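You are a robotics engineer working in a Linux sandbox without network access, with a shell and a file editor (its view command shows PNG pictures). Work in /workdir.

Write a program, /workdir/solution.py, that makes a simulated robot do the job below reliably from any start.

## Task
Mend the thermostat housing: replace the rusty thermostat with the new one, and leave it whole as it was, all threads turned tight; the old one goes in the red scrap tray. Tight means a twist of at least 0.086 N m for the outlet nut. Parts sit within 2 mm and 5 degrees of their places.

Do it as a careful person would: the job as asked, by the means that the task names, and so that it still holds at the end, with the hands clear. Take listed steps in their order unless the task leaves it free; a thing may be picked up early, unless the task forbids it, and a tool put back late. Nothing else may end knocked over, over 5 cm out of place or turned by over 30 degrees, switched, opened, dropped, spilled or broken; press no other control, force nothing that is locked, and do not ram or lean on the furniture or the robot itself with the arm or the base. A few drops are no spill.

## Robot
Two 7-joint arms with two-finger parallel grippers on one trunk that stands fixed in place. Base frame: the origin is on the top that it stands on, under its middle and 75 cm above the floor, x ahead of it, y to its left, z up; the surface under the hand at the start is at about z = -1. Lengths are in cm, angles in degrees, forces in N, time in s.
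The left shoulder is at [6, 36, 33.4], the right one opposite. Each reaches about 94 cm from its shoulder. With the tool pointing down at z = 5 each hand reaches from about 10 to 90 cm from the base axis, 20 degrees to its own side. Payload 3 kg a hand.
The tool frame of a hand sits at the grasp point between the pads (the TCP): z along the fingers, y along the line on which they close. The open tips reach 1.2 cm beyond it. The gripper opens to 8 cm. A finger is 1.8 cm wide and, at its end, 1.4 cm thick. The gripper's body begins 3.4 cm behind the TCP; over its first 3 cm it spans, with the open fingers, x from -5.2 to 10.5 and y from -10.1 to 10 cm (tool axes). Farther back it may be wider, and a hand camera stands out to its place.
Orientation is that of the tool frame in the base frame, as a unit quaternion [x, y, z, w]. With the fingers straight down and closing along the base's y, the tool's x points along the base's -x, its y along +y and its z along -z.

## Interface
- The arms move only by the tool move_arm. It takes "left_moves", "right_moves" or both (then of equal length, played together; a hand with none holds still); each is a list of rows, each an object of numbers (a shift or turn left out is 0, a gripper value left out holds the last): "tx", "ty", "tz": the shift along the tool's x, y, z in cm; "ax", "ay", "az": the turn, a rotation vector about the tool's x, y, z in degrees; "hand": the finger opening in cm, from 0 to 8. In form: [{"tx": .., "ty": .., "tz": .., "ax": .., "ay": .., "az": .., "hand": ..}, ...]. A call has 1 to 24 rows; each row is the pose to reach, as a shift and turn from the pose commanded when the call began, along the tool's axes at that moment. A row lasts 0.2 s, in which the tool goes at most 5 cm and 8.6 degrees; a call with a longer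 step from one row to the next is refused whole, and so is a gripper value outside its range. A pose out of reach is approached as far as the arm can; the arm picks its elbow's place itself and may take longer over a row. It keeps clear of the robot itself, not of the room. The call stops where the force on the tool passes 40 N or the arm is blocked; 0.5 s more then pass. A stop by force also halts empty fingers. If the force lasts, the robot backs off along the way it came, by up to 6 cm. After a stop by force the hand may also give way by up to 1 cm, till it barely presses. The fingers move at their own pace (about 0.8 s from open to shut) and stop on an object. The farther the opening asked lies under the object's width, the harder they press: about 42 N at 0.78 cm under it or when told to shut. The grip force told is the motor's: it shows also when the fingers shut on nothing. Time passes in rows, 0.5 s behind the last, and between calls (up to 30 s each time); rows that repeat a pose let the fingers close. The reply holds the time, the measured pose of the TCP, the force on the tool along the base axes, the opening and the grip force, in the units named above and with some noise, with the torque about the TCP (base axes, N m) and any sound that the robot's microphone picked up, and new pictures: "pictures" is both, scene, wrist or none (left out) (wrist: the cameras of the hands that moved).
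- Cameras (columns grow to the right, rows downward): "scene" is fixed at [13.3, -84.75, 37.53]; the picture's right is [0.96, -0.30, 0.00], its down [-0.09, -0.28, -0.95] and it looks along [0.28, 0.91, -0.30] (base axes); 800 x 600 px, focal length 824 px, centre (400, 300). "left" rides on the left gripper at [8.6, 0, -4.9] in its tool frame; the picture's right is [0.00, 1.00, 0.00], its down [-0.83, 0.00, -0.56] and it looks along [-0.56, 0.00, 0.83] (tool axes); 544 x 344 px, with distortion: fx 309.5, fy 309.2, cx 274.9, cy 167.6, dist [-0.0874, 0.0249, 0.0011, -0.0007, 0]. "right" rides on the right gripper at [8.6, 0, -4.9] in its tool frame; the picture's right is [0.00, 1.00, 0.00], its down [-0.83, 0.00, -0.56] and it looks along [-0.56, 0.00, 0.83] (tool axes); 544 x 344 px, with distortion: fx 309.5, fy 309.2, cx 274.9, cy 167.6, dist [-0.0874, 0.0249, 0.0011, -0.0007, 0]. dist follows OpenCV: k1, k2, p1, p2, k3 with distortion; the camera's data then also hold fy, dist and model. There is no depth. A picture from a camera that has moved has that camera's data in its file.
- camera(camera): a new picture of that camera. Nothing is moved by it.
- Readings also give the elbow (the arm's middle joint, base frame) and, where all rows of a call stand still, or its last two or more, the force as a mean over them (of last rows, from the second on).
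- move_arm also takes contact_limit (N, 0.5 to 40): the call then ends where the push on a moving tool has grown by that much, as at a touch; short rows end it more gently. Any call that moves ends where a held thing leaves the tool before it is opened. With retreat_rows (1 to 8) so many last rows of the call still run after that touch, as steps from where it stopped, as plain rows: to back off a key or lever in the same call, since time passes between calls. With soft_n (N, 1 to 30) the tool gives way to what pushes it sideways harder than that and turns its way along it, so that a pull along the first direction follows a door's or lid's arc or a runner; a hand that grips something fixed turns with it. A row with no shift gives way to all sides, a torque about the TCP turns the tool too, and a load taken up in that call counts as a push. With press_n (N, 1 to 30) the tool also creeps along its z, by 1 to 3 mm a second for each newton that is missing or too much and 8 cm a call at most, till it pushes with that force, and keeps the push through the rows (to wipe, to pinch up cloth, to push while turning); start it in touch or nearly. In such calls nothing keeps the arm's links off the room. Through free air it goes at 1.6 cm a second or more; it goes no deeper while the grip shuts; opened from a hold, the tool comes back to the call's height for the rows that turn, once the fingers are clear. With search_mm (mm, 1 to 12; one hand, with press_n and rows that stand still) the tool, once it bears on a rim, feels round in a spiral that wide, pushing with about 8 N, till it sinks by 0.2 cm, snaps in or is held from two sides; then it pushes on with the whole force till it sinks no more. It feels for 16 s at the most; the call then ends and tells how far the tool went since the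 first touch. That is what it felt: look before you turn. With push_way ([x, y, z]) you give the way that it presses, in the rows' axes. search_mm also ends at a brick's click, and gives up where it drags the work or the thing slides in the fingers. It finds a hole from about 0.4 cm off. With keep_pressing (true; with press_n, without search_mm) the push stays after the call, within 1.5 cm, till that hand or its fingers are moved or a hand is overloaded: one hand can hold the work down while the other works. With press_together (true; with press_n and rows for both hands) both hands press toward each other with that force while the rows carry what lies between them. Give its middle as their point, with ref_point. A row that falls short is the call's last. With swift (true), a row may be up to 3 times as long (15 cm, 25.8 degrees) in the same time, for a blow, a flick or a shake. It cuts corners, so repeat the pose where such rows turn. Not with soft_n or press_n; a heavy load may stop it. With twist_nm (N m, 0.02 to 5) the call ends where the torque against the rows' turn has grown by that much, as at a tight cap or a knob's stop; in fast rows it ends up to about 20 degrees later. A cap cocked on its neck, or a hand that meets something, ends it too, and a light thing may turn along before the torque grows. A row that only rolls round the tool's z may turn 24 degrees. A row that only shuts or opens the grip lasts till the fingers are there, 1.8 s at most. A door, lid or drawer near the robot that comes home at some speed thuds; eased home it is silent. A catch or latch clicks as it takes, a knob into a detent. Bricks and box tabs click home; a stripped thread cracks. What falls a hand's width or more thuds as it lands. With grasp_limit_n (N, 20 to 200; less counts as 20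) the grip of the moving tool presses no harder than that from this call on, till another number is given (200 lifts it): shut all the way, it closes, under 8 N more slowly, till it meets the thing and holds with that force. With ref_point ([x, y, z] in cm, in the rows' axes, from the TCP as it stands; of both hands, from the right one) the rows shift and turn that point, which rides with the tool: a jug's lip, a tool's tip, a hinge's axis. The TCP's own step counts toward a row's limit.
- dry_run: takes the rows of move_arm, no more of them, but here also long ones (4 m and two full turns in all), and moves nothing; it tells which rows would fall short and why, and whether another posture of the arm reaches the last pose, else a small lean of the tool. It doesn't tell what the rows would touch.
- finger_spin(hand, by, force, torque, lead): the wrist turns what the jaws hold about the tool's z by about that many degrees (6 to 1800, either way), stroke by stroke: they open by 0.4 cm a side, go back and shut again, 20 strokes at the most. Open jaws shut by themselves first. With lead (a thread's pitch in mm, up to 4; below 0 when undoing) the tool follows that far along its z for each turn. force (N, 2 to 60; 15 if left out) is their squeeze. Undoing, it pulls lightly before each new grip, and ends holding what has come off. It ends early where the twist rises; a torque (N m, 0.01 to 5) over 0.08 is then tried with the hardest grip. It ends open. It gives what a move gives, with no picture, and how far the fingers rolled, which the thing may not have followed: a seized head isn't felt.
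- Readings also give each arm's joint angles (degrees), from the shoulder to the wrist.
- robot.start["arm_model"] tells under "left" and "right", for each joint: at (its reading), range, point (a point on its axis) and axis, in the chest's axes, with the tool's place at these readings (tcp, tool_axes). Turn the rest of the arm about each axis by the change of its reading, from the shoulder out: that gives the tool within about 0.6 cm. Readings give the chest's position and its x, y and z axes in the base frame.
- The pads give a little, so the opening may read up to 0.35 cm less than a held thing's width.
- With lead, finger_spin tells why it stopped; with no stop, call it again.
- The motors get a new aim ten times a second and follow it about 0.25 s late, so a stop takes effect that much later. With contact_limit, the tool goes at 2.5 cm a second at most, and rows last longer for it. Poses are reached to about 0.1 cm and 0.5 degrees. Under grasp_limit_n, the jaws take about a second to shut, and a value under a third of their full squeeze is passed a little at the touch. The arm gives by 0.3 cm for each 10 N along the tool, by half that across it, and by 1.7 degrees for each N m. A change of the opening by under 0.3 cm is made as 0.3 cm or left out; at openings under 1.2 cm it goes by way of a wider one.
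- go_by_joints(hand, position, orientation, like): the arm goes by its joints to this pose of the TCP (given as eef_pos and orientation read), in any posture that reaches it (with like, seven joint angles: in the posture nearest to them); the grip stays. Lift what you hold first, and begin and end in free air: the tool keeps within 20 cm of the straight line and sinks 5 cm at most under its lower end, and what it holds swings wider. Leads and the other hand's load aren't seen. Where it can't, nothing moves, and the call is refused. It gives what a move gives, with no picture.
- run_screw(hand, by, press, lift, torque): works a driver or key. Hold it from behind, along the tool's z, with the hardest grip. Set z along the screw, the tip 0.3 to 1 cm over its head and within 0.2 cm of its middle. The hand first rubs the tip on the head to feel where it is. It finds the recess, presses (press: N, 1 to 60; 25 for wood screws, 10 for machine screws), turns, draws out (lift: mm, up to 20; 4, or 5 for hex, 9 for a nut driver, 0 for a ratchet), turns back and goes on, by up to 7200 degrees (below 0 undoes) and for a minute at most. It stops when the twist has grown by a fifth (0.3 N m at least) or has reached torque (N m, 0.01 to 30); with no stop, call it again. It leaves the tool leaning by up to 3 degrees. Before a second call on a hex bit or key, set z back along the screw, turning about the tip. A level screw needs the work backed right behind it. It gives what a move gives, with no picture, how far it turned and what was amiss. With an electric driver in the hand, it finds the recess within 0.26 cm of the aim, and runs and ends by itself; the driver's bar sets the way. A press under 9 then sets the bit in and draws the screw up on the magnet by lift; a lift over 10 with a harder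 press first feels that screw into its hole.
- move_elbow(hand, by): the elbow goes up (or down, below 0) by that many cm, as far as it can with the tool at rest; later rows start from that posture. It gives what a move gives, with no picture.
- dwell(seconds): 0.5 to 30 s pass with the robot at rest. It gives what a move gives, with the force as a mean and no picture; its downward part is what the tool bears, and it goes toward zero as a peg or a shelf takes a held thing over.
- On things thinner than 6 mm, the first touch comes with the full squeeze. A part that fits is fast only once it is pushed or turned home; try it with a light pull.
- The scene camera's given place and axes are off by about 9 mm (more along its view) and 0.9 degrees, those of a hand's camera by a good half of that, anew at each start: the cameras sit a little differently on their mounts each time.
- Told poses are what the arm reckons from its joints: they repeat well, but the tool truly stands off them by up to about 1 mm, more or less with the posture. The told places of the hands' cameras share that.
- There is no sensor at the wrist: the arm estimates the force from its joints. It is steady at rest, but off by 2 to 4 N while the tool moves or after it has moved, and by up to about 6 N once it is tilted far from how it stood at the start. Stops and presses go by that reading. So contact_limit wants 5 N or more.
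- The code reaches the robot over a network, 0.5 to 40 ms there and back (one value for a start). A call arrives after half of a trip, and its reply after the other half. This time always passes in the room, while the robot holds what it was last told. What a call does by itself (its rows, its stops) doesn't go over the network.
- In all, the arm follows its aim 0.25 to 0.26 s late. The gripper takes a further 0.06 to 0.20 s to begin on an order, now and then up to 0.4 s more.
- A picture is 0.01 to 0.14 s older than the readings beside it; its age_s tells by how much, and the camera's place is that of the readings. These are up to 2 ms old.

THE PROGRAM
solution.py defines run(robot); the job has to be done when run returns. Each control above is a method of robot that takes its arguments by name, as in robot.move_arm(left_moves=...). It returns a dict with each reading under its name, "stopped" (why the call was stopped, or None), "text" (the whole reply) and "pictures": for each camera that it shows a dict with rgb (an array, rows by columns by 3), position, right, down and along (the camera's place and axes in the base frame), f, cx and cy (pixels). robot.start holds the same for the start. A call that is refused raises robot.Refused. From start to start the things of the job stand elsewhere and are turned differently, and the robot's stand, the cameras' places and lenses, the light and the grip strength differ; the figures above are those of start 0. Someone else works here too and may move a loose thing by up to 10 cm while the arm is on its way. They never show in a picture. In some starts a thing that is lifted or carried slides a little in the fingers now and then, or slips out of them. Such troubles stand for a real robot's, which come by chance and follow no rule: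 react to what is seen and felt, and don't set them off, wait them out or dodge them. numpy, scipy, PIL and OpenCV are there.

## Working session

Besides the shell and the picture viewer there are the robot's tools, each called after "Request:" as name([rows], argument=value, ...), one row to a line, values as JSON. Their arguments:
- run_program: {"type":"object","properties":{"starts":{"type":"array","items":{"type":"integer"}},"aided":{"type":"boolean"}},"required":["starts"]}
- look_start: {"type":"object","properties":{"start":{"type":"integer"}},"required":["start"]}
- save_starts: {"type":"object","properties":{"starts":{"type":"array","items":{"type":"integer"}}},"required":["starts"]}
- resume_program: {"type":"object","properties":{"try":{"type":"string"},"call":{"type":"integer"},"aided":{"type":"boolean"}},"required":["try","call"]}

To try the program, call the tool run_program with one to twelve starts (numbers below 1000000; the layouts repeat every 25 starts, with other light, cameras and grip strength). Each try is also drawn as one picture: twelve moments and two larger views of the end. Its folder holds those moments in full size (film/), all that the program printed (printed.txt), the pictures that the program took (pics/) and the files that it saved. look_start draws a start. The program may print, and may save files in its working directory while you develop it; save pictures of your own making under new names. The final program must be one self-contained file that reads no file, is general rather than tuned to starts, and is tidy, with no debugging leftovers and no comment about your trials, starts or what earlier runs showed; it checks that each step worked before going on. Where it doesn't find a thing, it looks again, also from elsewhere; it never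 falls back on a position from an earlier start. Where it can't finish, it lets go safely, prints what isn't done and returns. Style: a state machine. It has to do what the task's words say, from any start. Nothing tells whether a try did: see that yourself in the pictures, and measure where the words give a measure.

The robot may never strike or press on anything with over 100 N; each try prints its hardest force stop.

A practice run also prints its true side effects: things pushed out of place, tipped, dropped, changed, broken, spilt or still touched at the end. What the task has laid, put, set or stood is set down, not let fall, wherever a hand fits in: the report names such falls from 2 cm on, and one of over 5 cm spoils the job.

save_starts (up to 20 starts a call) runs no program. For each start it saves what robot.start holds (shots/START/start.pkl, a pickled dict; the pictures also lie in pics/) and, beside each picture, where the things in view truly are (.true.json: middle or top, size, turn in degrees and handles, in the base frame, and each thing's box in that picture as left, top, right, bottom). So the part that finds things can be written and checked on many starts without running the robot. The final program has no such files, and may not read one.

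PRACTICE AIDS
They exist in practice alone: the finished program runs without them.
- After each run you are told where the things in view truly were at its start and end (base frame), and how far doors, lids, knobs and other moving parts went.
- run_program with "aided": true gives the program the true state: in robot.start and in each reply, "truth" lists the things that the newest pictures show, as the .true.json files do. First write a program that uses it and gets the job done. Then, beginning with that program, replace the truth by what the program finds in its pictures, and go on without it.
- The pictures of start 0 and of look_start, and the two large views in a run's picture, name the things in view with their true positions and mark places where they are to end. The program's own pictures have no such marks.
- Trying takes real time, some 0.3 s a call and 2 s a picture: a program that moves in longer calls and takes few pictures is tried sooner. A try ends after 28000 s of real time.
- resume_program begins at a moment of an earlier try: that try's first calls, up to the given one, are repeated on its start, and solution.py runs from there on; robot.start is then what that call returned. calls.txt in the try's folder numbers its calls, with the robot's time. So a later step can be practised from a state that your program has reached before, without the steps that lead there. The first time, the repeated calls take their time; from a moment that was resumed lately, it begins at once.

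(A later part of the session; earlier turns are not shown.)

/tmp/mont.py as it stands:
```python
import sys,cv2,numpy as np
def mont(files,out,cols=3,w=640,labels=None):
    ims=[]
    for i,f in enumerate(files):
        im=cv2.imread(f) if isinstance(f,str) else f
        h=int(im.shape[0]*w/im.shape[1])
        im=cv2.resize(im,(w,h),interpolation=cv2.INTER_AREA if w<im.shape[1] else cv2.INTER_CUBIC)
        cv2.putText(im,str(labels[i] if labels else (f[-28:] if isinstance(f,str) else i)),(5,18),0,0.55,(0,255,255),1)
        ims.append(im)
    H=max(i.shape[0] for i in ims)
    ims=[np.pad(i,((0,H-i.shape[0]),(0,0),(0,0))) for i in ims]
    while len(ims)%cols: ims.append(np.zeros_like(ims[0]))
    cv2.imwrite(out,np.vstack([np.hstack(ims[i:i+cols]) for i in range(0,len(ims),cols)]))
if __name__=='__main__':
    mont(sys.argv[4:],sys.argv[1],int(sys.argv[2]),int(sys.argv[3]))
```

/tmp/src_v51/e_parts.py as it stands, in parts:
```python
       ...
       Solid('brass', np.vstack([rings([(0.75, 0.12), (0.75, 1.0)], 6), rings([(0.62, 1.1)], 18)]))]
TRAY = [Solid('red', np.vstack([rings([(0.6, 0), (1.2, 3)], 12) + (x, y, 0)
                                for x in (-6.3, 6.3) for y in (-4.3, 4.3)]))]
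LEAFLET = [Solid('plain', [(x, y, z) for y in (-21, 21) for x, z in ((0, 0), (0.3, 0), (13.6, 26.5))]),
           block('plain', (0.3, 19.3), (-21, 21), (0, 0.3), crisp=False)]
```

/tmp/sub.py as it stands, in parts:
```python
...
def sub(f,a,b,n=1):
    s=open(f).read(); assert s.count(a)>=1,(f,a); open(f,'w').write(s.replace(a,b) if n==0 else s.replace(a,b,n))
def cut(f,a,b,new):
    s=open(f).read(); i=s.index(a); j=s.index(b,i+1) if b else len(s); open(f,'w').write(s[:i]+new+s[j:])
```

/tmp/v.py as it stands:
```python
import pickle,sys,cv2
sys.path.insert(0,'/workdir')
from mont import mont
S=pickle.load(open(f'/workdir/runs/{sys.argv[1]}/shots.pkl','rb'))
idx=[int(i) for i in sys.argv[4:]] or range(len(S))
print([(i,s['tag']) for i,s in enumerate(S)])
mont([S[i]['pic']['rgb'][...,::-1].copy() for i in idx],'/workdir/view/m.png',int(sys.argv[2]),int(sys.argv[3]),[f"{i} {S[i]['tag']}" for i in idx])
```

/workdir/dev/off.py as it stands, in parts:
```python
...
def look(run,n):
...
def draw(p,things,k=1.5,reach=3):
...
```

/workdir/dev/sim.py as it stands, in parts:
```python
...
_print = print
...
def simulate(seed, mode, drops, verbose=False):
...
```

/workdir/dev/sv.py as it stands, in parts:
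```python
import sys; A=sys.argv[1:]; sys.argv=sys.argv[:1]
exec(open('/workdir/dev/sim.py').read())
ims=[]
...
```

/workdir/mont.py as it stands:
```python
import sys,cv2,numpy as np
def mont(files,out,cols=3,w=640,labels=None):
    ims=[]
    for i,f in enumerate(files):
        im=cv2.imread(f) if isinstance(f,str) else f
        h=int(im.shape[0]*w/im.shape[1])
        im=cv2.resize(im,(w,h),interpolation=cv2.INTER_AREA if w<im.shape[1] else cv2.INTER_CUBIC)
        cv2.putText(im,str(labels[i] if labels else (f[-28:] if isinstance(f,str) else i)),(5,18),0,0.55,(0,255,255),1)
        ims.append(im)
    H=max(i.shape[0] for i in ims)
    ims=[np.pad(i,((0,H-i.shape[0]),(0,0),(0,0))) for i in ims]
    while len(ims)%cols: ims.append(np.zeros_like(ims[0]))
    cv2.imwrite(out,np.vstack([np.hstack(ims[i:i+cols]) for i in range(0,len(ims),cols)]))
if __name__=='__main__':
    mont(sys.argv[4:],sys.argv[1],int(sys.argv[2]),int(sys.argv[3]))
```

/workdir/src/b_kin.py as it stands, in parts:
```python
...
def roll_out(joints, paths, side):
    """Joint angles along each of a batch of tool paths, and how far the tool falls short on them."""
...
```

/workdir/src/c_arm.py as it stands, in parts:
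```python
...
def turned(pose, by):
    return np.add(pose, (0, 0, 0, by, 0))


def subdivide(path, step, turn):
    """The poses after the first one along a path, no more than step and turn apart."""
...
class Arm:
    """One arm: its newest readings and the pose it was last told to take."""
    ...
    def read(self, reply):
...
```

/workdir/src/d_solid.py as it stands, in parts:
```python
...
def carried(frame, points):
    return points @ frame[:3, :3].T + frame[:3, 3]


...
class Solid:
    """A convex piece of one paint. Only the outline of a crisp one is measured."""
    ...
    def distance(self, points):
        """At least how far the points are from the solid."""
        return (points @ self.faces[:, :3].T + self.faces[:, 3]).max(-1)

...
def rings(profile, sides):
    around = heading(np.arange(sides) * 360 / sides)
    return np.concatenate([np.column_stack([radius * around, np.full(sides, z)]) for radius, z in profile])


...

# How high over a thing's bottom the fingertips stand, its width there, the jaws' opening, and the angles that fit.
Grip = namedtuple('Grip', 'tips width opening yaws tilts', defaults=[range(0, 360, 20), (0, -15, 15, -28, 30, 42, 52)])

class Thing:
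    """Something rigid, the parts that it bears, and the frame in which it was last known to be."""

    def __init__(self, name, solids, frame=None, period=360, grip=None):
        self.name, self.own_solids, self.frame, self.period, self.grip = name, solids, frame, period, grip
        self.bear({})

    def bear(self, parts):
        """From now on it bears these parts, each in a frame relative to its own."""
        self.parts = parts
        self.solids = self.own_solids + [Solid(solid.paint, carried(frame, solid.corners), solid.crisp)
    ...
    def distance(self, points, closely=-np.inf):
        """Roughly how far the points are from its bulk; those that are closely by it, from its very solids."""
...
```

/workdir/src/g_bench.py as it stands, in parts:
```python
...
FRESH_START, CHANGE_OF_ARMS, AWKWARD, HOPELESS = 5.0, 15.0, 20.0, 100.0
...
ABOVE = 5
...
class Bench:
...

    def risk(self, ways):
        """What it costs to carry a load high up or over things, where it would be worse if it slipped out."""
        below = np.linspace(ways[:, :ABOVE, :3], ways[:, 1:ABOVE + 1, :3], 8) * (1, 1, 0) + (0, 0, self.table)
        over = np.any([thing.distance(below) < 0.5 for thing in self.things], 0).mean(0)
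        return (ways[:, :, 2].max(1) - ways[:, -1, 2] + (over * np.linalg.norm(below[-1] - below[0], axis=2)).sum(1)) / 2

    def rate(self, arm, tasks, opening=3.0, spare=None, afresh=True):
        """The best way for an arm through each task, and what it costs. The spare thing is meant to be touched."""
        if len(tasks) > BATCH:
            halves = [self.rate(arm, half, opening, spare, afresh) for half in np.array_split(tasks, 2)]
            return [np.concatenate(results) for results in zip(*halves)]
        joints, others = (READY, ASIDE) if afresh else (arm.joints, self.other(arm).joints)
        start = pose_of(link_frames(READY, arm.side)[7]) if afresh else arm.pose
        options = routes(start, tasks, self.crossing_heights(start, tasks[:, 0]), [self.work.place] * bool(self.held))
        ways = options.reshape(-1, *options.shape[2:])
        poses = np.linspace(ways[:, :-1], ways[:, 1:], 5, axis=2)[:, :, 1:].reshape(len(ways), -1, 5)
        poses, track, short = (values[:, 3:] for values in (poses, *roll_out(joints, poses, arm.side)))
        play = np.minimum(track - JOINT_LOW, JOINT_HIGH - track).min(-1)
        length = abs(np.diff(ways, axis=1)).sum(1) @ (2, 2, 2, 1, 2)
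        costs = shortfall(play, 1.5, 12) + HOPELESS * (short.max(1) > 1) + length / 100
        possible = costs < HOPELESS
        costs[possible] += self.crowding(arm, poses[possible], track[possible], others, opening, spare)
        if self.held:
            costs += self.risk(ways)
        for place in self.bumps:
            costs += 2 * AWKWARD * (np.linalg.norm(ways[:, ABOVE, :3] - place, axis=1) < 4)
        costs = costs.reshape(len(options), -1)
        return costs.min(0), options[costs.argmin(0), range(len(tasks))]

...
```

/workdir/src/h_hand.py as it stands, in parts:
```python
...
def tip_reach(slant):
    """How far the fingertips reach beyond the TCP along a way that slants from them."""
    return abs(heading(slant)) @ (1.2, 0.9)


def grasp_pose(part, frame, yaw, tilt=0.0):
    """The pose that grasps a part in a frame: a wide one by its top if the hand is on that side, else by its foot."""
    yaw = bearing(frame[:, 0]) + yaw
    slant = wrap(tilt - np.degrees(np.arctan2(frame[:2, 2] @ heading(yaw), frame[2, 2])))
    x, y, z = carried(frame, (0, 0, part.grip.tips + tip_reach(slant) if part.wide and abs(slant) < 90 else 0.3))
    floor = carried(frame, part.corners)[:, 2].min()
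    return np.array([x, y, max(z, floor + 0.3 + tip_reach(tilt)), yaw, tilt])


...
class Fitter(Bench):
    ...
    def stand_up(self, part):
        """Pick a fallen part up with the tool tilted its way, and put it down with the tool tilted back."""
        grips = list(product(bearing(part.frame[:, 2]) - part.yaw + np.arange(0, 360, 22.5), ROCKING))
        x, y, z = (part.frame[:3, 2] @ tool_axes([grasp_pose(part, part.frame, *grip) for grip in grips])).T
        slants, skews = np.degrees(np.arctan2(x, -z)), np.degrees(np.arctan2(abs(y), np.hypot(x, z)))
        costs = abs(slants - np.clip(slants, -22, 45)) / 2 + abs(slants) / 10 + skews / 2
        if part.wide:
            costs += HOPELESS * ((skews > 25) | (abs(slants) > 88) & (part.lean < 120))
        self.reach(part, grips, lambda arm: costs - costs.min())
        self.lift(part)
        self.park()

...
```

```bash
cd /workdir && cat src/i_*.py
```

```text
# ---------------------------------------------------------------- the job

class State(Enum):
    SURVEY = auto()
    CALIBRATE = auto()
    CHOOSE = auto()
    UNDO_NUT = auto()
    REMOVE_OUTLET = auto()
    SCRAP_OLD = auto()
    FIT_NEW = auto()
    FIT_OUTLET = auto()
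    FIT_NUT = auto()
    TIGHTEN_NUT = auto()
    PUT_BACK = auto()
    FINISH = auto()
    RECOVER = auto()
    SEARCH = auto()
    STAND_UP = auto()
    MAKE_WAY = auto()
    GIVE_UP = auto()
    DONE = auto()


# Rounds of views for the left hand; the right hand takes their mirror images.
SURVEY_VIEWS = [[(35, 30, 42, -60, 0), (35, 30, 42, -120, 0), (35, 30, 42, -180, 0)],
                [(33, 24, 42, -155, -22), (33, 24, 42, -30, -22)],
                [(32, 40, 42, 0, 0), (32, 40, 42, 40, -15)]]
# How well a thing has to match after each round; with more of the table seen, the best match is more surely right.
SURVEY_MATCHES = (0.22, 0.16, 0.1)
OUTLET_GRIP = Grip(3.6, 3.26, 5.0, tilts=(0, -15, 15, -28, 30))
NECK_GRIP, BODY_GRIP = OUTLET_GRIP._replace(tips=8.8), Grip(4.3, 6.92, 8.0, range(0, 360, 60), (0,))
NUT_SWEEP, THREAD_START, LAST_FLATS = 38, 8, 9
UNSCREWED = frame_at((0, 0, THREAD_FLATS * PITCH / 6), THREAD_START)
PATIENCE = 8


class Job:
    """The state machine: each state's method does one step, checks it and returns the next state."""

    def __init__(self, robot):
        thermostat_grip = Grip(3.15, 1.97, 3.6)
        self.housing = Thing('housing', HOUSING, grip=NECK_GRIP)
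        self.outlet = Thing('outlet', OUTLET, period=120, grip=OUTLET_GRIP)
        self.nuts = [Thing('nut', NUT, period=60, grip=Grip(0.3, 1.27, 2.2, range(0, 360, 60))) for _ in STUDS]
        self.old = Thing('rusty thermostat', thermostat_solids('brown', 'brown'), period=ROUND, grip=thermostat_grip)
        self.new = Thing('new thermostat', thermostat_solids('grey', 'rubber'), period=ROUND, grip=thermostat_grip)
        self.tray = Thing('scrap tray', TRAY, period=180)
        self.leaflet = Thing('leaflet', LEAFLET)
        self.seats = {nut: frame_at((*stud, NUT_SEAT), bearing(-stud)) for nut, stud in zip(self.nuts, STUDS)}
        self.seats[self.outlet] = frame_at((0, 0, OUTLET_SEAT))
        self.seats[self.old] = frame_at((0, 0, THERMOSTAT_SEAT))
        self.housing.bear(dict(self.seats))
        self.bench = Fitter(robot, self.housing, [self.tray, self.leaflet, self.new])
        self.twists = {}
        self.interrupted, self.failures = None, Counter()

    def survey(self):
        """Find the housing, the tray, the leaflet and the new thermostat."""
        bench, pictures, missing = self.bench, [], list(self.bench.things)
        for views, match in zip(SURVEY_VIEWS, SURVEY_MATCHES):
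            for arm in bench.arms:
                arm.move([*arm.pose[:2], 42, *arm.pose[3:]], opening=8)
                for view in views:
                    arm.move(np.multiply(view, (1, arm.sign, 1, arm.sign, 1)))
                    pictures.append(bench.look(arm))
                seat_camera([picture for picture in pictures if picture.arm is arm])
            for thing in list(missing):
                frames = [frame_at((18, 0, bench.table), yaw) for yaw in range(0, thing.period, 10)]
                found = [other for other in bench.things if other not in missing]
                if spot(pictures, thing, frames, (40, 60), found, count=16, rise=0.3) > match:
                    missing.remove(thing)
            if not missing:
                bench.set_table(self.housing.place[2])
                bench.map_table(pictures, self.leaflet)
                return State.CALIBRATE
        raise Trouble('not found: ' + ', '.join(thing.name for thing in missing))

    def calibrate(self):
        """Begin with the arm that stands farther from the housing."""
        bench = self.bench
        bench.take_up(max(bench.arms, key=lambda arm: -arm.sign * self.housing.place[1]))
        bench.calibrate(self.housing)
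        bench.set_table(self.housing.place[2])
        return State.CHOOSE

    def choose(self):
        """Tell the next step from what stands where."""
        bench, fitted = self.bench, self.housing.parts
        opening, loose_nut = self.new not in fitted, any(nut in fitted and nut not in self.twists for nut in self.nuts)
        bolted = any(nut in fitted and self.flats_up(nut) < THREAD_FLATS / 2 for nut in self.nuts)
        self.housing.grip = NECK_GRIP if bolted else None if self.outlet in fitted else BODY_GRIP
        due = {State.SEARCH: bench.lost,
               State.CALIBRATE: not any(arm.calibrated for arm in bench.arms),
               State.MAKE_WAY: bench.hemmed_in and self.housing.grip,
               State.STAND_UP: self.fallen(),
               State.UNDO_NUT: opening and loose_nut,
               State.REMOVE_OUTLET: opening and self.outlet in fitted,
               State.SCRAP_OLD: self.old not in self.tray.parts,
               State.FIT_NEW: opening,
               State.FIT_OUTLET: self.outlet not in fitted,
               State.TIGHTEN_NUT: loose_nut,
               State.FIT_NUT: len(self.twists) < len(self.nuts),
               State.PUT_BACK: self.housing in bench.homes}
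        return next((state for state in due if due[state]), State.FINISH)

    def fallen(self):
        """The things that do not stand on the table and that a hand may get at."""
        return [thing for thing in self.bench.things if not (self.bench.stands(thing) or thing in self.bench.hemmed_in)]

    def nut_costs(self, frames, change):
        """What it costs to turn the hardest nut with the housing in each frame, at a price for changing arms."""
        bench = self.bench
        tasks = np.array([swept(grasp_pose(nut, frame @ self.seats[nut], yaw), NUT_SWEEP)
                          for frame in frames for nut in self.nuts for yaw in (0, 180)])
        costs = [bench.rate(arm, tasks, spare=self.housing)[0] + change * (arm is not bench.arm) for arm in bench.arms]
        return np.reshape(costs, (2, len(frames), 3, 2)).min(3).max(2).min(0)

    def make_room(self, bearable):
        """Where the hands have too little room to turn the nuts, stand the housing in the open."""
        here = self.nut_costs([self.housing.frame], 0)[0]
        if self.housing.grip and here > bearable:
            frame, cost = self.open_place()
            if cost < here - 2:
                self.move_housing(frame)

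    def open_place(self):
        """The frame in which the housing is easiest to work on, and what that costs."""
        housing = self.housing
        places = self.bench.free_places(housing, 0.0, (housing.place + HUB) / 2, 24, 3.0)
        moves = list(product(places, (0, -25, 25, -50, 50)))
        frames = [frame_at(place, housing.yaw + turn) for place, turn in moves]
        parked = [nut.place for nut in self.nuts if nut in self.bench.things]
        effort = [np.linalg.norm(place - housing.place) / 8 + abs(turn) / 40
                  + sum(max(14 - np.linalg.norm(place - other), 0) for other in parked) for place, turn in moves]
        return min(zip(frames, self.nut_costs(frames, 2) + effort), key=lambda option: option[1])

    def move_housing(self, frame):
        bench, housing = self.bench, self.housing
        goal = Goal([frame], host=housing)
        bench.fetch(housing, goal)
        bench.homes.setdefault(housing, frame_at((*housing.place[:2], bench.table), housing.yaw))
        bench.set_down(goal)

    def flats_up(self, nut):
        """By how many flats a nut on its stud is undone."""
        return round((self.housing.parts[nut][2, 3] - NUT_SEAT) / PITCH * 6)

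    def reach_nut(self, nut):
        self.bench.reach(nut, [(0, 0), (180, 0)], lambda arm: np.array([0, 4]), NUT_SWEEP)
        self.bench.arm.move(raised(self.bench.arm.pose, TURNING_RISE))

    def undo_nut(self):
        """Take one nut off and stand it on the table."""
        bench, housing = self.bench, self.housing
        nut = next(nut for nut in self.nuts if nut in housing.parts)
        self.make_room(AWKWARD * (0.5 if nut is self.nuts[0] else 1.5))
        self.reach_nut(nut)
        arm = bench.arm
        if not self.flats_up(nut):
            wrench_nut(arm, 0, 30)
        bench.screw(nut, THREAD_FLATS + 1 - self.flats_up(nut))
        for flat in range(24):
            middle = arm.pose if flat else raised(arm.pose, -TURNING_RISE)
            arm.move(turned(middle, -30))
            arm.jaws(0)
            arm.move(turned(middle, THREAD_START))
            if not arm.is_held_back():
                break
            arm.move(turned(middle, 30))
            arm.jaws(NUT_SLACK)
            arm.move(raised(middle, PITCH / 6))
        else:
            raise Trouble('a nut does not come off')
        housing.bear({**housing.parts, nut: self.seats[nut] @ UNSCREWED})
        bench.lift(nut)
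        bench.park()
        return State.CHOOSE

    def remove_outlet(self):
        """Draw the outlet off its studs and stand it on the table."""
        self.bench.shift(self.outlet, Goal(self.bench.parking(self.outlet, (self.housing.place + HUB) / 2)))
        return State.CHOOSE

    def is_scrapped(self):
        """Whether the hand camera shows the rusty thermostat in the scrap tray."""
        self.bench.find(self.tray)
        inside = np.stack(np.meshgrid(np.arange(-6.0, 7), np.arange(-4.0, 5), 2.5), -1)[:, :, 0]
        return np.sum(plan_view([self.bench.look()], carried(self.tray.frame, inside), ['rust'])[0] > 0.4) >= 5

    def scrap_old(self):
        """Stand the rusty thermostat in the scrap tray."""
        bench, tray = self.bench, self.tray
        seats = [frame_at((x, 0, TRAY_FLOOR), yaw) for x in (0, -2, 2) for yaw in self.old.grip.yaws]
        bench.bring(self.old, Goal(tray.frame @ seats, host=tray))
        seat = bench.hover(tray, seats, 0.6)
        bench.lower(tray.frame @ seat)
        bench.release(seat, tray)
        if not self.is_scrapped():
            raise bench.lose(self.old, 'is not in the scrap tray')
        return State.CHOOSE

    def fit(self, part, seats, depth, tilt):
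        bench, housing = self.bench, self.housing
        bench.bring(part, Goal(housing.frame @ seats, host=housing, tilt=tilt))
        bench.release(bench.insert(housing, seats, depth, 0.14), housing)
        if not bench.sits(part, bench.look()):
            raise bench.lose(part, 'does not sit right')

    def fit_new(self):
        """Seat the new thermostat."""
        self.fit(self.new, [frame_at((0, 0, THERMOSTAT_SEAT), yaw) for yaw in self.new.grip.yaws], 0.45, SUNK_TILT)
        return State.CHOOSE

    def fit_outlet(self):
        """Slide the outlet back over the studs."""
        self.make_room(1.5 * AWKWARD)
        self.fit(self.outlet, [self.seats[self.outlet]], STUD_TOP - OUTLET_SEAT, max(OUTLET_GRIP.tilts))
        return State.CHOOSE

    def fit_nut(self):
        """Start one nut on its thread."""
        bench, housing = self.bench, self.housing
        nut = min((nut for nut in self.nuts if nut not in housing.parts), key=lambda nut: nut in bench.hemmed_in)
        seats = [self.seats[nut] @ UNSCREWED @ frame_at(0, yaw) for yaw in (0, 180)]
        bench.bring(nut, Goal(housing.frame @ seats, host=housing, tilt=0, sweep=NUT_SWEEP))
        bench.insert(housing, seats, 0.4, 0.09, NUT_SWEEP)
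        arm = bench.arm
        middle = turned(raised(arm.pose, 0.1), -THREAD_START)
        arm.move(turned(middle, -30))
        if not arm.is_held_back():
            raise Trouble('a nut has not caught its thread')
        bench.let_go(seats[0] @ frame_at(0, -THREAD_START), housing)
        arm.jaws(NUT_SLACK)
        arm.move(raised(middle, TURNING_RISE))
        return State.TIGHTEN_NUT

    def tighten_nut(self):
        """Run the started nut down and turn it till the twist says that it is tight."""
        bench = self.bench
        nut = next(nut for nut in self.nuts if nut in self.housing.parts and nut not in self.twists)
        if np.linalg.norm(bench.arm.position - grasp_pose(nut, bench.frame(nut), 0)[:3]) > 0.6:
            self.reach_nut(nut)
        bench.screw(nut, min(LAST_FLATS - self.flats_up(nut), 0))
        twist = bench.tighten(nut)
        self.housing.bear({**self.housing.parts, nut: self.seats[nut]})
        bench.arm.move(raised(bench.arm.pose, 3.5), step=1.0)
        if not bench.sits(nut, bench.look()):
            raise Trouble('a nut does not bear on the outlet')
        self.twists[nut] = twist
        return State.CHOOSE

    def put_back(self):
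        """Return the housing to where it was taken from."""
        self.move_housing(self.bench.homes[self.housing])
        del self.bench.homes[self.housing]
        return State.CHOOSE

    def finish(self):
        """Take the hand clear of the work."""
        self.bench.withdraw()
        print('Done. Twists of the nuts:', ', '.join(f'{twist:.2f} N m' for twist in self.twists.values()))
        return State.DONE

    def recover(self):
        """Empty the hand after a step that failed."""
        if not self.bench.arm or self.failures[self.interrupted] > PATIENCE:
            return State.GIVE_UP
        self.bench.free_hand()
        return State.CHOOSE

    def search(self):
        """Find a lost thing. The rusty thermostat stays where it lies if that is in the scrap tray."""
        bench, thing = self.bench, self.bench.lost[-1]
        if not bench.arm.calibrated and self.housing in bench.things:
            bench.calibrate(self.housing)
        bench.search(thing, self.housing.place + (0, 0, OUTLET_SEAT))
        if bench.stands(thing):
            del self.failures[State.STAND_UP]
        if thing is self.old and self.tray.distance(carried(thing.frame, thing.corners.mean(0)[None])) < 0:
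            bench.detach(thing)
            self.tray.bear({thing: np.linalg.inv(self.tray.frame) @ thing.frame})
        return State.CHOOSE

    def stand_up(self):
        """Stand a fallen part on the table."""
        self.bench.stand_up(self.fallen()[0])
        return State.CHOOSE

    def make_way(self):
        """Move the neighbour that hinders most away from a thing that no hand gets at; after a failure, the next."""
        bench = self.bench
        sought = next(iter(bench.hemmed_in))
        movable = [thing for thing in bench.things
                   if thing.grip and bench.stands(thing) and thing not in bench.hemmed_in]
        movable.sort(key=lambda thing: thing.distance(sought.place[None]) - thing.top)
        neighbour = movable and movable[self.failures[State.MAKE_WAY] % len(movable)]
        try:
            if neighbour is self.housing:
                self.move_housing(self.open_place()[0])
            elif neighbour:
                bench.shift(neighbour, Goal(bench.parking(neighbour, (neighbour.place + HUB) / 2)))
        finally:
            bench.hemmed_in.clear()
        return State.CHOOSE

    def give_up(self):
        """Let go safely and tell what is left."""
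        if self.bench.arm:
            with suppress(Trouble, self.bench.robot.Refused):
                self.bench.free_hand()
                self.bench.withdraw()
        done = {'scrapping the rusty thermostat': self.old in self.tray.parts,
                'seating the new thermostat': self.new in self.housing.parts,
                'refitting the outlet': self.new in self.housing.parts and self.outlet in self.housing.parts,
                'tightening the nuts': len(self.twists) == len(self.nuts),
                'putting the housing back': self.housing not in self.bench.homes}
        print('Not done:', ', '.join(step for step in done if not done[step]) or 'taking the hand clear')
        return State.DONE

    def work(self, state):
        while state is not State.DONE:
            try:
                state = getattr(self, state.name.lower())()
            except (Trouble, self.bench.robot.Refused) as trouble:
                print(f'{state.name}: {trouble}')
                if state is not State.RECOVER:
                    self.interrupted = state
                self.failures[self.interrupted] += 1
                state = State.RECOVER


def run(robot):
    Job(robot).work(State.SURVEY)
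```

```bash
cd /workdir && cat dev/log.py dev/drop.py && cat dev/batch.sh dev/dr.sh dev/sum.sh dev/tr.sh
```

```text
# ================================================================ development layer
import pickle, time, os, traceback, functools
cv2.setNumThreads(1)
np.set_printoptions(precision=2, suppress=True, linewidth=220)
RESUME = None
def PATCH(job): pass
class Proxy:
    def __init__(s, robot): s.r, s.start, s.Refused, s.n, s.clock, s.truth = robot, robot.start, robot.Refused, 0, 0, []
    def __getattr__(s, name):
        def call(**kw):
            s.n += 1
            rep = getattr(s.r, name)(**kw)
            s.clock = rep.get('clock', s.clock)
            if rep.get('truth'): s.truth = rep['truth']
            if name in ('move_arm', 'go_by_joints'):
                ex = ' | '.join(l for l in rep['text'].split('\n') if not l.startswith(('clock', 'left', 'right', 'chest')))
                if rep['stopped'] or 'sound' in ex.lower() or 'hear' in ex.lower(): say('!!', name, ex[:300])
            if name == 'dry_run' and 'fall short' in rep['text']: say('dry:', rep['text'][:160].replace('\n', ' '))
            return rep
        return call
NUT_IN_JAWS = np.array([[-1, 0, 0, 0], [0, 1, 0, 0], [0, 0, -1, 1.5], [0, 0, 0, 1.0]])
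P = None; DEPTH = 0; LOOKS = []
def say(*a): print(f'{P.n:4d} {P.clock:6.0f}', ' ' * DEPTH, *[round(float(x), 2) if isinstance(x, float) else x for x in a], flush=True)
NAMES = {'housing': 'thermostat housing', 'outlet': 'water outlet', 'nut': 'outlet nut', 'scrap tray': 'red scrap tray'}
def truth_of(thing, frame=None):
    frame = thing.frame if frame is None else frame
    T = [np.array([*t.get('centre', t.get('top')), t['yaw'], t.get('tilt', 0)]) for t in P.truth if t['name'] == NAMES.get(thing.name, thing.name)]
    if not T: return ''
    t = min(T, key=lambda t: np.linalg.norm(t[:3] - frame[:3, 3]))
    mid = {'housing': (-.63, -.43, 4.2), 'outlet': (1.25, 0, 3), 'nut': (0, 0, .55), 'scrap tray': (0, 0, 1.5), 'leaflet': (9.65, 0, 13.25)}.get(thing.name, (0, 0, 2.08))
    return f'err {carried(frame, np.array(mid)) - t[:3]} {wrap(bearing(frame[:, 0]) - t[3] - 90, thing.period):.1f} tilt {t[4]:.0f}'
def trace(cls, name, after=None, before=None):
    f = getattr(cls, name) if cls else globals()[name]
    @functools.wraps(f)
    def g(*a, **k):
        global DEPTH
        if before: say(name, *before(*a, **k))
        DEPTH += 1
        try: r = f(*a, **k)
        except Trouble as e:
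            if not getattr(e, 'told', 0): e.told = 1; say('TROUBLE in', name, e, *LAST.pop('cost', []))
            raise
        finally: DEPTH -= 1
        if after:
            out = after(r, *a, **k)
            if out is not None: say(name, *out)
        return r
    if cls: setattr(cls, name, g)
    else: globals()[name] = g
LAST = {}
def _al(r, pics, thing, *a, **k): LAST['share'], LAST['frame'] = r, thing.frame
trace(None, 'align', _al)
trace(None, 'spot', lambda r, p, t, *a, **k: (t.name, r, t.place, t.yaw, t.lean, truth_of(t)))
trace(None, 'tumble', lambda r, p, t, o, place: (t.name, r, 'at', place, t.place, 'lean', t.lean, 'way', bearing(t.frame[:, 2]), truth_of(t)))
trace(None, 'likely_places', lambda r, p, t, *a: (t.name, len(p), *r[:4], 'true', *[(x.get('centre', x.get('top')), x.get('tilt', 0)) for x in P.truth if x['name'] == NAMES.get(t.name, t.name)]))
trace(None, 'seat_camera', lambda r, p: (p[0].arm.side, p[0].arm.mount[:3]))
def _look(r, b, *a):
    LOOKS.append(dict(n=P.n, side=r.arm.side, frame=r.arm.frame, gap=r.arm.gap, mount=r.arm.mount, colour=r.arm.table_colour, truth=P.truth, joints=[x.joints for x in b.arms],
                      things=[(t.name, t.frame, [(q.name, f) for q, f in t.parts.items()]) for t in b.around(None)], held=bool(b.held)))
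trace(Bench, 'look', _look)
trace(Bench, 'sees', lambda r, b, t, *p: (t.name, r, LAST['share'], t.place, t.yaw, truth_of(t)))
_rt = Bench.rate
def _rate(b, arm, *a, **k):
    LAST['in'] = LAST.get('in', 0) + 1
    r = _rt(b, arm, *a, **k)
    LAST['in'] -= 1
    if not LAST['in']: LAST.setdefault('cost', []).append(f'{arm.side[0]}{r[0].min():.0f}')
    return r
Bench.rate = _rate
trace(Bench, 'approach', lambda r, b, tasks, *a, **k: (b.arm.side, b.arm.pose, 'cost', *LAST.pop('cost'), 'q', b.arm.joints.round()))
trace(Bench, 'take_up', before=lambda b, arm: (arm.side,))
trace(Bench, 'calibrate', lambda r, b, t: (LAST['share'], b.arm.mount[:3], np.degrees(b.arm.mount[3:]), t.place, truth_of(t)))
trace(Arm, 'settle', lambda r, a, pose, tol: (a.position - pose[:3], wrap(pose_of(a.frame) - pose)[3:], 'F', a.force))
trace(Fitter, 'grasp', lambda r, b, part: (part.name, b.arm.gap, b.arm.reply[b.arm.side + '_grasp_force'], b.hold[:3, 3], 'F', b.arm.force))
def _hold(r, b, pic):
    f = np.linalg.inv(b.arm.frame) @ LAST['frame']
    return (b.held.name, LAST['share'], 'gap', b.arm.gap, 'fit', f[:3, 3], Rotation.from_matrix(f[:3, :3] @ LAST['hold'][:3, :3].T).as_rotvec(degrees=True).round(1), 'hold', LAST['hold'][:3, 3], 'SLID' if b.hold is not LAST['hold'] else '', truth_of(b.held))
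_ch = Fitter.check_hold
def _ch2(b, pic):
    LAST['hold'] = b.hold
    return _ch(b, pic)
Fitter.check_hold = _ch2
trace(Fitter, 'check_hold', _hold)
def _move(r, a, *path, **k):
    if k.get('step', 9) <= 0.2: return (a.position - a.pose[:3], 'F', a.force, a.gap)
trace(Arm, 'go', _move)
def _play(r, a, poses, openings=None, **k):
    if len(poses) == 1 and openings is None: LAST.setdefault('steps', []).append(f'{a.gap * 100 - 100:.0f}/{a.twist * 100:.0f}')
trace(Arm, 'play', _play)
trace(Fitter, 'sits', lambda r, b, part, pic: (part.name, r, LAST['share'], carried(part.frame - b.frame(part), part.corners.mean(0)), part.lean, truth_of(part, b.frame(part))))
def _pt(r, arm, a, b):
    n = Thing('nut', NUT, arm.frame @ NUT_IN_JAWS, 60)
    return (b - a, r, *LAST.pop('steps', [])[-26:], truth_of(n), 'hyaw', [t['yaw'] for t in P.truth if 'housing' in t['name']])
_wr = wrench_nut
def wrench_nut(*a, **k):
    LAST.pop('steps', 0)
    return _wr(*a, **k)
trace(None, 'wrench_nut', _pt)
trace(None, 'plan_view', lambda r, p, pts, paints: (int((r[0] > .4).sum()), r[0].max()) if paints == ['rust'] else None)
class Saver(pickle.Pickler):
    def persistent_id(s, o): return 'robot' if o is P else o.__name__ if isinstance(o, type) and globals().get(o.__name__) is o and o.__name__ != 'Counter' else None
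class Loader(pickle.Unpickler):
    def persistent_load(s, i): return P if i == 'robot' else globals()[i]
def _state(state):
    def before(job):
        with open(f'ck{P.n}.pkl', 'wb') as f: Saver(f).dump((job, state.name))
        pickle.dump(LOOKS, open('looks.pkl', 'wb'))
        return ('=========', f'cpu {time.process_time():.0f}')
    return before
for _s in State:
    if hasattr(Job, _s.name.lower()) and _s.name != 'CHOOSE': trace(Job, _s.name.lower(), before=_state(_s))
_run = run
def run(robot):
    global P
    P = Proxy(robot)
    try:
        if RESUME:
            P.n = RESUME[1]
            job, name = Loader(open(f'/workdir/runs/{RESUME[0]}/ck{RESUME[1]}.pkl', 'rb')).load()
            PATCH(job)
            job.work(State[name])
        else: _run(P)
    except Exception: print(traceback.format_exc()[-1500:])
    pickle.dump(LOOKS, open('looks.pkl', 'wb'))
    say('END')
_print = print
def print(*a, flush=False):
    with open('log.txt', 'a') as f: _print(*a, file=f)
    if not flush and a[0].startswith(('Done', 'Not', 'Trace')): _print(*a)

# forced drops
DROP = dict(p=0.5, rows=None, count=0, most=6)
_g = Fitter.grasp
def _grasp(b, part):
    _g(b, part)
    rng = DROP.setdefault('rng', np.random.default_rng(int(abs(b.arms[0].robot.start['left_eef_pos'][0]) * 1000) + P.n))
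    DROP['bench'] = b
    DROP['rows'] = int(rng.uniform(2, 36)) if rng.random() < DROP['p'] * (part.lean < 10) and DROP['count'] < DROP['most'] else None
Fitter.grasp = _grasp
_pl = Arm.play
def _playd(a, poses, openings=None, **k):
    if DROP['rows'] is None or not DROP['bench'].held: return _pl(a, poses, openings, **k)
    if DROP['rows'] > len(poses):
        DROP['rows'] -= len(poses)
        return _pl(a, poses, openings, **k)
    n, DROP['rows'] = DROP['rows'], None
    DROP['count'] += 1
    _pl(a, poses[:n], None, **k)
    say('DROP', DROP['bench'].held.name, a.pose, 'from housing', *[np.linalg.norm(t.place[:2] - a.pose[:2]).round(1) for t in DROP['bench'].things if t.name == 'housing'])
    _pl(a, [a.pose], [a.gap + 0.5])
    _pl(a, [raised(a.pose, 1.5), raised(a.pose, 3)])
    _pl(a, [a.pose], [0])
    return 'forced drop'
Arm.play = _playd
#!/bin/bash
# batch.sh mode drops first last
cd /workdir; export OMP_NUM_THREADS=1 OPENBLAS_NUM_THREADS=1
export SRC=/tmp/src_snap_$$; cp -r src $SRC
python dev/sim.py $1 $2 $3 $4 2 > /tmp/b_$$_0 2>&1 &
python dev/sim.py $1 $2 $(($3+1)) $4 2 > /tmp/b_$$_1 2>&1; wait
sort -n /tmp/b_$$_[01] > /tmp/res_$1$2.txt; rm -r $SRC
grep "FAIL\|\[" /tmp/res_$1$2.txt | cut -c1-200 | sed 's/no hand gets there/oor/g'
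awk '{n++; ok+=$3=="OK"; g+=substr($4,2); d+=substr($5,2); w+=$7; h+=$9; c+=$11} END{print "'$1$2'", ok"/"n, "grasps", g/n, "drops", d/n, "worst", w/n, "hard", h/n, "cpu", c/n}' /tmp/res_$1$2.txt
#!/bin/bash
for d in "$@"; do echo == $d; grep "DROP\|tumble\|TROUBLE\|stand_up ===\|!! " /workdir/runs/$d/log.txt | grep -v "forced drop\|slipped out" | sed "s,head pan[^|]*| ,,; s,; the commanded.*,,; s,=======.*,,; s,  *, ,g" | cut -c1-170 | uniq -f2; done
#!/bin/bash
for d in /workdir/runs/$1_*; do echo "== ${d##*/} $(grep "wrench_nut -\|tighten_nut ==" $d/log.txt | awk '{if($3=="tighten_nut")printf "| "; else if($5=="None")printf "."; else printf " %s", $5}') $(tail -1 $d/log.txt)"
grep "^[A-Z_]*:\|DROP\|make_way ==\|stand_up ==\| spot " $d/log.txt | awk '!($3=="spot" && $1<16)' | grep -v "forced drop" | sed "s,=======.*,,; s,  *, ,g" | cut -c1-120 | uniq -c | sed 's/^ *1 //'; done
#!/bin/bash
# tr.sh run k before after : the log round the k-th trouble
f=/workdir/runs/$1/log.txt; n=$(grep -n "TROUBLE" $f | sed -n "$2p" | cut -d: -f1); sed -n "$((n>$3?n-$3:1)),$((n+$4))p" $f | sed "s,head pan[^|]*| ,,; s,; the commanded.*,," | cut -c1-${5:-170}
```

```bash
cd /workdir && cat > /tmp/e.py <<'EOF'
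exec(open('/tmp/sub.py').read())
cut('src/g_bench.py','    def risk(self, ways):','    def rate(self', '''    def risk(self, ways):
        """What it costs to carry a load high up or over things, where it would be worse if it slipped out."""
        below = np.linspace(ways[:, :ABOVE, :3], ways[:, 1:ABOVE + 1, :3], 8) * (1, 1, 0) + (0, 0, self.table)
        share_over = np.any([thing.distance(below) < 0.5 for thing in self.things], 0).mean(0)
        length_over = (share_over * np.linalg.norm(below[-1] - below[0], axis=2)).sum(1)
        return (ways[:, :, 2].max(1) - ways[:, -1, 2] + length_over) / 2

''')
sub('dev/drop.py',"'forced drop'","'made drop'")
sub('dev/drop.py',"most=6","most=3")
sub('dev/dr.sh',"forced drop","made drop")
sub('dev/sum.sh',"forced drop","made drop")
EOF
python /tmp/e.py; export OMP_NUM_THREADS=1 OPENBLAS_NUM_THREADS=1; time python dev/sim.py same 0 3 -v | cut -c1-130 | head -120
```

```text
CALIBRATE
  take_up right
  go right [12. 15. 14. 65.  0.] c=3 top=38 r3
  go right [ 13.  15.  14. 130.   0.] c=3 top=14 r2
  go right [ 17.  16.  14. 180.   0.] c=2 top=14 r2
UNDO_NUT
  go right [ 12.  16.  10. 142.   0.] c=2 top=14 l229 r14 l2 r2 l2 r1 r2
  grasp housing
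  go right [ 24.  13.  10. 167.  -0.] c=3 top=11 r3
  go right [ 26.  18.   9. 247.   0.] c=2 top=14 r2
  grasp nut
  go right [ 34.  -3.   1. 240.   0.] c=10 top=14 r10 r21
UNDO_NUT
  go right [ 19.  12.   9. 187.   0.] c=3 top=14 l6 r2 r3 r3 l229
  grasp nut
  go right [ 27.  -3.   1. 240.  -0.] c=16 top=14 r16 r22
UNDO_NUT
  go right [ 27.   9.   9. 127.   0.] c=3 top=14 l6 r2 r3
  grasp nut
  go right [ 32.  -9.   1. 180.  -0.] c=11 top=14 r11 r23
REMOVE_OUTLET
  go right [ 24.  13.  10. 187.   0.] c=1 top=14 l1 r1 r1
  grasp outlet
  go right [ 44. -28.   5. 180.  -0.] c=10 top=14 r10 r18
SCRAP_OLD
  go right [ 24.  13.   7. 187.  15.] c=2 top=11 l3 r3 r1 r1 l2
  grasp rusty thermostat
  go right [ 25.  34.   5. 284.  15.] c=27 top=14 r27 r50
FIT_NEW
  take_up right
  go right [18. -4.  4. 21. 15.] c=3 top=38 l4 r1 r16 r2 l2 r18 r2
  grasp new thermostat
  go right [24. 13.  7. 67. 15.] c=9 top=14 r8 r21
FIT_OUTLET
  go right [ 44. -28.   5.  60.   0.] c=4 top=24 l6 r2 l2 r1 r3
  grasp outlet
  go right [24. 13. 10. 67.  0.] c=8 top=14 r8 r19
FIT_NUT
  take_up right
  go right [34. -3.  1. 60.  0.] c=4 top=38 l229 r2 r7 r2 l2 r7 r2
  grasp nut
  go right [26. 18.  9. 75. -0.] c=6 top=14 r6 r22
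TIGHTEN_NUT
FIT_NUT
  go right [ 27.  -3.   1. 120.   0.] c=11 top=24 l229 r3 r3 r3 l2
  grasp nut
  go right [19. 12.  9. 15.  0.] c=9 top=14 r9 r21
TIGHTEN_NUT
FIT_NUT
  go right [ 32.  -9.   1. 120.   0.] c=3 top=24 l6 r3 r2 r1 l1
  grasp nut
  take_up right
  go right [ 27.   9.   9. 135.  -0.] c=19 top=38 r6 r19 r2 r19
TIGHTEN_NUT
PUT_BACK
  go right [24. 13. 10. 87.  0.] c=1 top=14 l11 r2 r0
  grasp housing
  go right [12. 16. 10. 62.  0.] c=5 top=11 r5 r17
FINISH
Done. Twists of the nuts: 0.20 N m, 0.20 N m, 0.20 N m
3 L3 OK g12 d0 worst 27 hard 0 cpu 9 
real	0m9.877s
user	0m9.533s
sys	0m0.272s
```

```bash
cd /workdir && export OMP_NUM_THREADS=1 OPENBLAS_NUM_THREADS=1; cat > /tmp/t1.py <<'EOF'
import sys; sys.argv=['x']
exec(open('/workdir/dev/sim.py').read())
_r=Arm.reaches
def r2(a,path):
    r=_r(a,path)
    if not r:
        P=np.array(subdivide([turned(a.pose, 360 * round((path[0][3] - a.pose[3]) / 360)), *path], 6, 15))
        tr,sh=roll_out(a.joints,P[None],a.side)
        _print('NOT REACH',a.pose,'\n',path,'\n',sh.round(1),'\n',tr[0].round())
    return r
Arm.reaches=r2
simulate(3,'same',0)
EOF
python /tmp/t1.py | head -60
```

```text
NOT REACH [ 32.   -9.    2.4 120.    0. ] 
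 [[ 32.    -9.    13.6  120.     0.  ]
 [ 30.75  -4.5   13.6  123.76  -0.  ]
 [ 29.51   0.    13.6  127.52  -0.  ]
 [ 28.26   4.51  13.6  131.28  -0.  ]
 [ 27.01   9.01  13.6  135.04  -0.  ]
 [ 27.01   9.01   9.35 135.04  -0.  ]
 [ 27.01   9.01   9.35  97.04  -0.  ]
 [ 27.01   9.01   9.35 173.04  -0.  ]] 
 [[0.1 3.1 0.1 0.  0.  0.  0.  0.  0.  0.  0.  0.  0.  0.  0.  0. ]] 
 [[  95.    9.  -44.  159.   24.   15.  -91.]
 [  96.  -12.  -58.  161.  -26.   26.  -53.]
 [ 112.   -4.  -62.  156.   -9.   26.  -66.]
 [ 119.    4.  -61.  151.    8.   27.  -76.]
 [ 119.   12.  -56.  144.   19.   31.  -84.]
 [ 117.   17.  -50.  137.   24.   34.  -87.]
 [ 112.   24.  -43.  136.   33.   30.  -94.]
 [ 114.   25.  -45.  136.   36.   31.  -83.]
 [ 116.   26.  -47.  136.   38.   32.  -71.]
 [ 118.   27.  -49.  135.   40.   33.  -60.]
 [ 116.   26.  -47.  136.   38.   32.  -71.]
 [ 114.   25.  -45.  136.   36.   31.  -83.]
 [ 112.   24.  -43.  136.   33.   30.  -94.]
 [ 109.   23.  -41.  136.   31.   29. -105.]
 [ 107.   22.  -38.  137.   29.   29. -116.]
 [ 104.   21.  -36.  137.   27.   28. -127.]]
NOT REACH [ 32.   -9.    2.4 120.    0. ] 
 [[ 32.    -9.    13.6  120.     0.  ]
 [ 28.1    1.72  13.6   78.76  -0.  ]
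 [ 29.73   2.46  13.6   37.52  -0.  ]
 [ 31.23   3.42  13.6   -3.72  -0.  ]
 [ 27.01   9.01  13.6  -44.96  -0.  ]
 [ 27.01   9.01   9.35 -44.96  -0.  ]
 [ 27.01   9.01   9.35 -82.96  -0.  ]
 [ 27.01   9.01   9.35  -6.96  -0.  ]] 
 [[0.1 3.1 0.  0.  0.  0.  0.  0.  0.  0.  0.  0.  0.  0.  0.  0.  0.  0.  0.  0.  0.  0.  0.  0. ]] 
 [[ 95.   9. -44. 159.  24.  15. -91.]
 [ 96. -12. -58. 161. -26.  26. -53.]
 [106.  -6. -57. 157. -11.  26. -48.]
 [110.  -0. -55. 154.  -1.  26. -36.]
 [113.   5. -52. 149.   8.  28. -25.]
 [114.   6. -53. 148.  10.  28. -13.]
 [115.   8. -54. 147.  13.  29.  -2.]
 [116.   9. -56. 146.  15.  29.  10.]
 [117.  11. -57. 145.  18.  30.  21.]
 [119.  13. -58. 144.  21.  31.  32.]
 [120.  15. -60. 143.  25.  32.  44.]
 [123.  18. -60. 141.  28.  34.  57.]
 [126.  21. -61. 139.  32.  35.  71.]
 [129.  24. -61. 136.  36.  37.  85.]
 [121.  29. -52. 135.  43.  34.  80.]
 [123.  30. -54. 135.  46.  35.  91.]
 [125.  32. -56. 135.  48.  36. 102.]
 [127.  34. -58. 134.  50.  38. 113.]
 [125.  32. -56. 135.  48.  36. 102.]
 [123.  31. -54. 135.  46.  35.  91.]
 [121.  29. -52. 135.  44.  34.  80.]
 [119.  28. -50. 135.  41.  33.  68.]
 [117.  27. -48. 136.  39.  32.  57.]
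 [115.  25. -46. 136.  37.  31.  46.]]
```

```bash
cd /workdir && cp -r src /tmp/src_v52 && cat > /tmp/e.py <<'EOF'
exec(open('/tmp/sub.py').read())
cut('src/d_solid.py',"# How high over a thing's bottom","\n\nclass Thing",'''# How high over a thing's bottom the fingertips stand, its width there, the jaws' opening, the angles that fit,
# and where beside the thing's axis they take it.
Grip = namedtuple('Grip', 'tips width opening yaws tilts beside',
                  defaults=[range(0, 360, 20), (0, -15, 15, -28, 30, 42, 52), (0, 0)])
''')
sub('src/h_hand.py','''    x, y, z = carried(frame, (0, 0, part.grip.tips + tip_reach(slant) if part.wide and abs(slant) < 90 else 0.3))
''','''    height = part.grip.tips + tip_reach(slant) if part.wide and abs(slant) < 90 else 0.3
    x, y, z = carried(frame, (*part.grip.beside, height))
''')
sub('src/h_hand.py','''            costs += HOPELESS * ((skews > 25) | (abs(slants) > 88) & (part.lean < 120))
''','''            from_top_only = part.lean < 120 and not any(part.grip.beside)
            costs += HOPELESS * ((skews > 25) | from_top_only & (abs(slants) > 88))
''')
cut('src/e_parts.py',"TRAY = [","LEAFLET =",'''TRAY_CORNERS = [rings([(0.6, 0), (1.2, 3)], 12) + (6.3 * x, 4.3 * y, 0) for x, y in product((1, -1), repeat=2)]
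TRAY = [Solid('red', np.vstack(TRAY_CORNERS))]
''')
EOF
python /tmp/e.py; grep -n "tray" dev/dims.json | head; ls runs/051_start508 | head -40; grep -n "tray\|rusty" runs/051_start508/log.txt | sed -n 1,30p | cut -c1-170
```

```text
calls.txt
ck0.pkl
ck1093.pkl
ck1131.pkl
ck1271.pkl
ck1295.pkl
ck137.pkl
ck14.pkl
ck203.pkl
ck262.pkl
ck286.pkl
ck288.pkl
ck290.pkl
ck320.pkl
ck33.pkl
ck347.pkl
ck400.pkl
ck402.pkl
ck404.pkl
ck434.pkl
ck492.pkl
ck494.pkl
ck496.pkl
ck516.pkl
ck548.pkl
ck56.pkl
ck574.pkl
ck576.pkl
ck578.pkl
ck58.pkl
ck60.pkl
ck620.pkl
ck644.pkl
ck663.pkl
ck665.pkl
ck667.pkl
ck688.pkl
ck724.pkl
ck75.pkl
ck763.pkl
5:  14     16   spot scrap tray 0.57 [20.09 18.99 -0.32] 92.34 0.0 
163: 392    925   grasp rusty thermostat 2.0 21.4 [-0.19 -0.    4.3 ] F [ 0.1  2.8 -1.3]
164: 394    927   check_hold rusty thermostat 0.95 gap 2.0 fit [ 0.05 -0.04  4.25] [-0.2 -0.3 -0. ] hold [-0.19 -0.    4.3 ] SLID err [-0.05  0.04  0.05] 0.5 tilt 0
165: 397    934     DROP rusty thermostat [20.25 18.11 13.01 97.38  0.32] from housing 22.4
169: 402    938    TROUBLE in check_hold the rusty thermostat has slipped out of the fingers
170:RECOVER: the rusty thermostat has slipped out of the fingers
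176: 419    954    spot rusty thermostat 0.07 [18.53 12.59 -0.55] 97.67 0.0 err [-0.07 -1.71 -0.57] -0.3 tilt 143
177: 419    954   sees rusty thermostat False 0.02 [20.22 18.06 -0.55] 97.34 err [ 1.62  3.76 -0.57] 0.3 tilt 143
178: 419    954   likely_places rusty thermostat 3 [18.43 14.3   2.67] [23.36 10.85 12.03] [39.13 16.27  3.65] [ 6.6  33.52  9.57] true ([18.6, 14.3, 2.1], 143)
182: 434    970   likely_places rusty thermostat 3 [18.71 14.58  2.45] [23.64 19.02 -3.95] [11.81  7.68  8.86] [24.62  7.68  8.86] true ([18.6, 14.3, 2.1], 143)
183: 434    970   tumble rusty thermostat 0.92 at [18.71 14.58  2.45] [19.58 15.08  3.9 ] lean 144.53 way -142.7 err [0.02 0.04 0.11] 0.1 tilt 143
```

```bash
cd /workdir && cat dev/v.py; export OMP_NUM_THREADS=1 OPENBLAS_NUM_THREADS=1; cat > /tmp/t2.py <<'EOF'
exec(open('/workdir/dev/off.py').read())
ims=[]
for n in (424,429,434,419):
    p,T,l=look('051_start508',n); ims.append(draw(p,T,1.3))
cv2.imwrite('/workdir/view/m.png',np.vstack([np.hstack(ims[:2]),np.hstack(ims[2:])]))
EOF
python /tmp/t2.py
```

```text
# v.py cols width run:n[c|r] ...
exec(open('/workdir/dev/off.py').read())
ims=[];lab=[]
for a in sys.argv[3:]:
    if ':' in a: run,a=a.split(':')
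    p,T,l=look(run,int(a.rstrip('cr'))); lab.append(f"{run[4:]} {l['n']}")
    ims.append(classes(p) if a[-1]=='c' else np.uint8(p.rgb[...,::-1]).copy() if a[-1]=='r' else draw(p,T,int(sys.argv[2])/544))
    if a[-1]=='c': print(l['n'],l['colour'],p.arm.table_colour)
mont(ims,'/workdir/view/m.png',int(sys.argv[1]),int(sys.argv[2]),lab)
```

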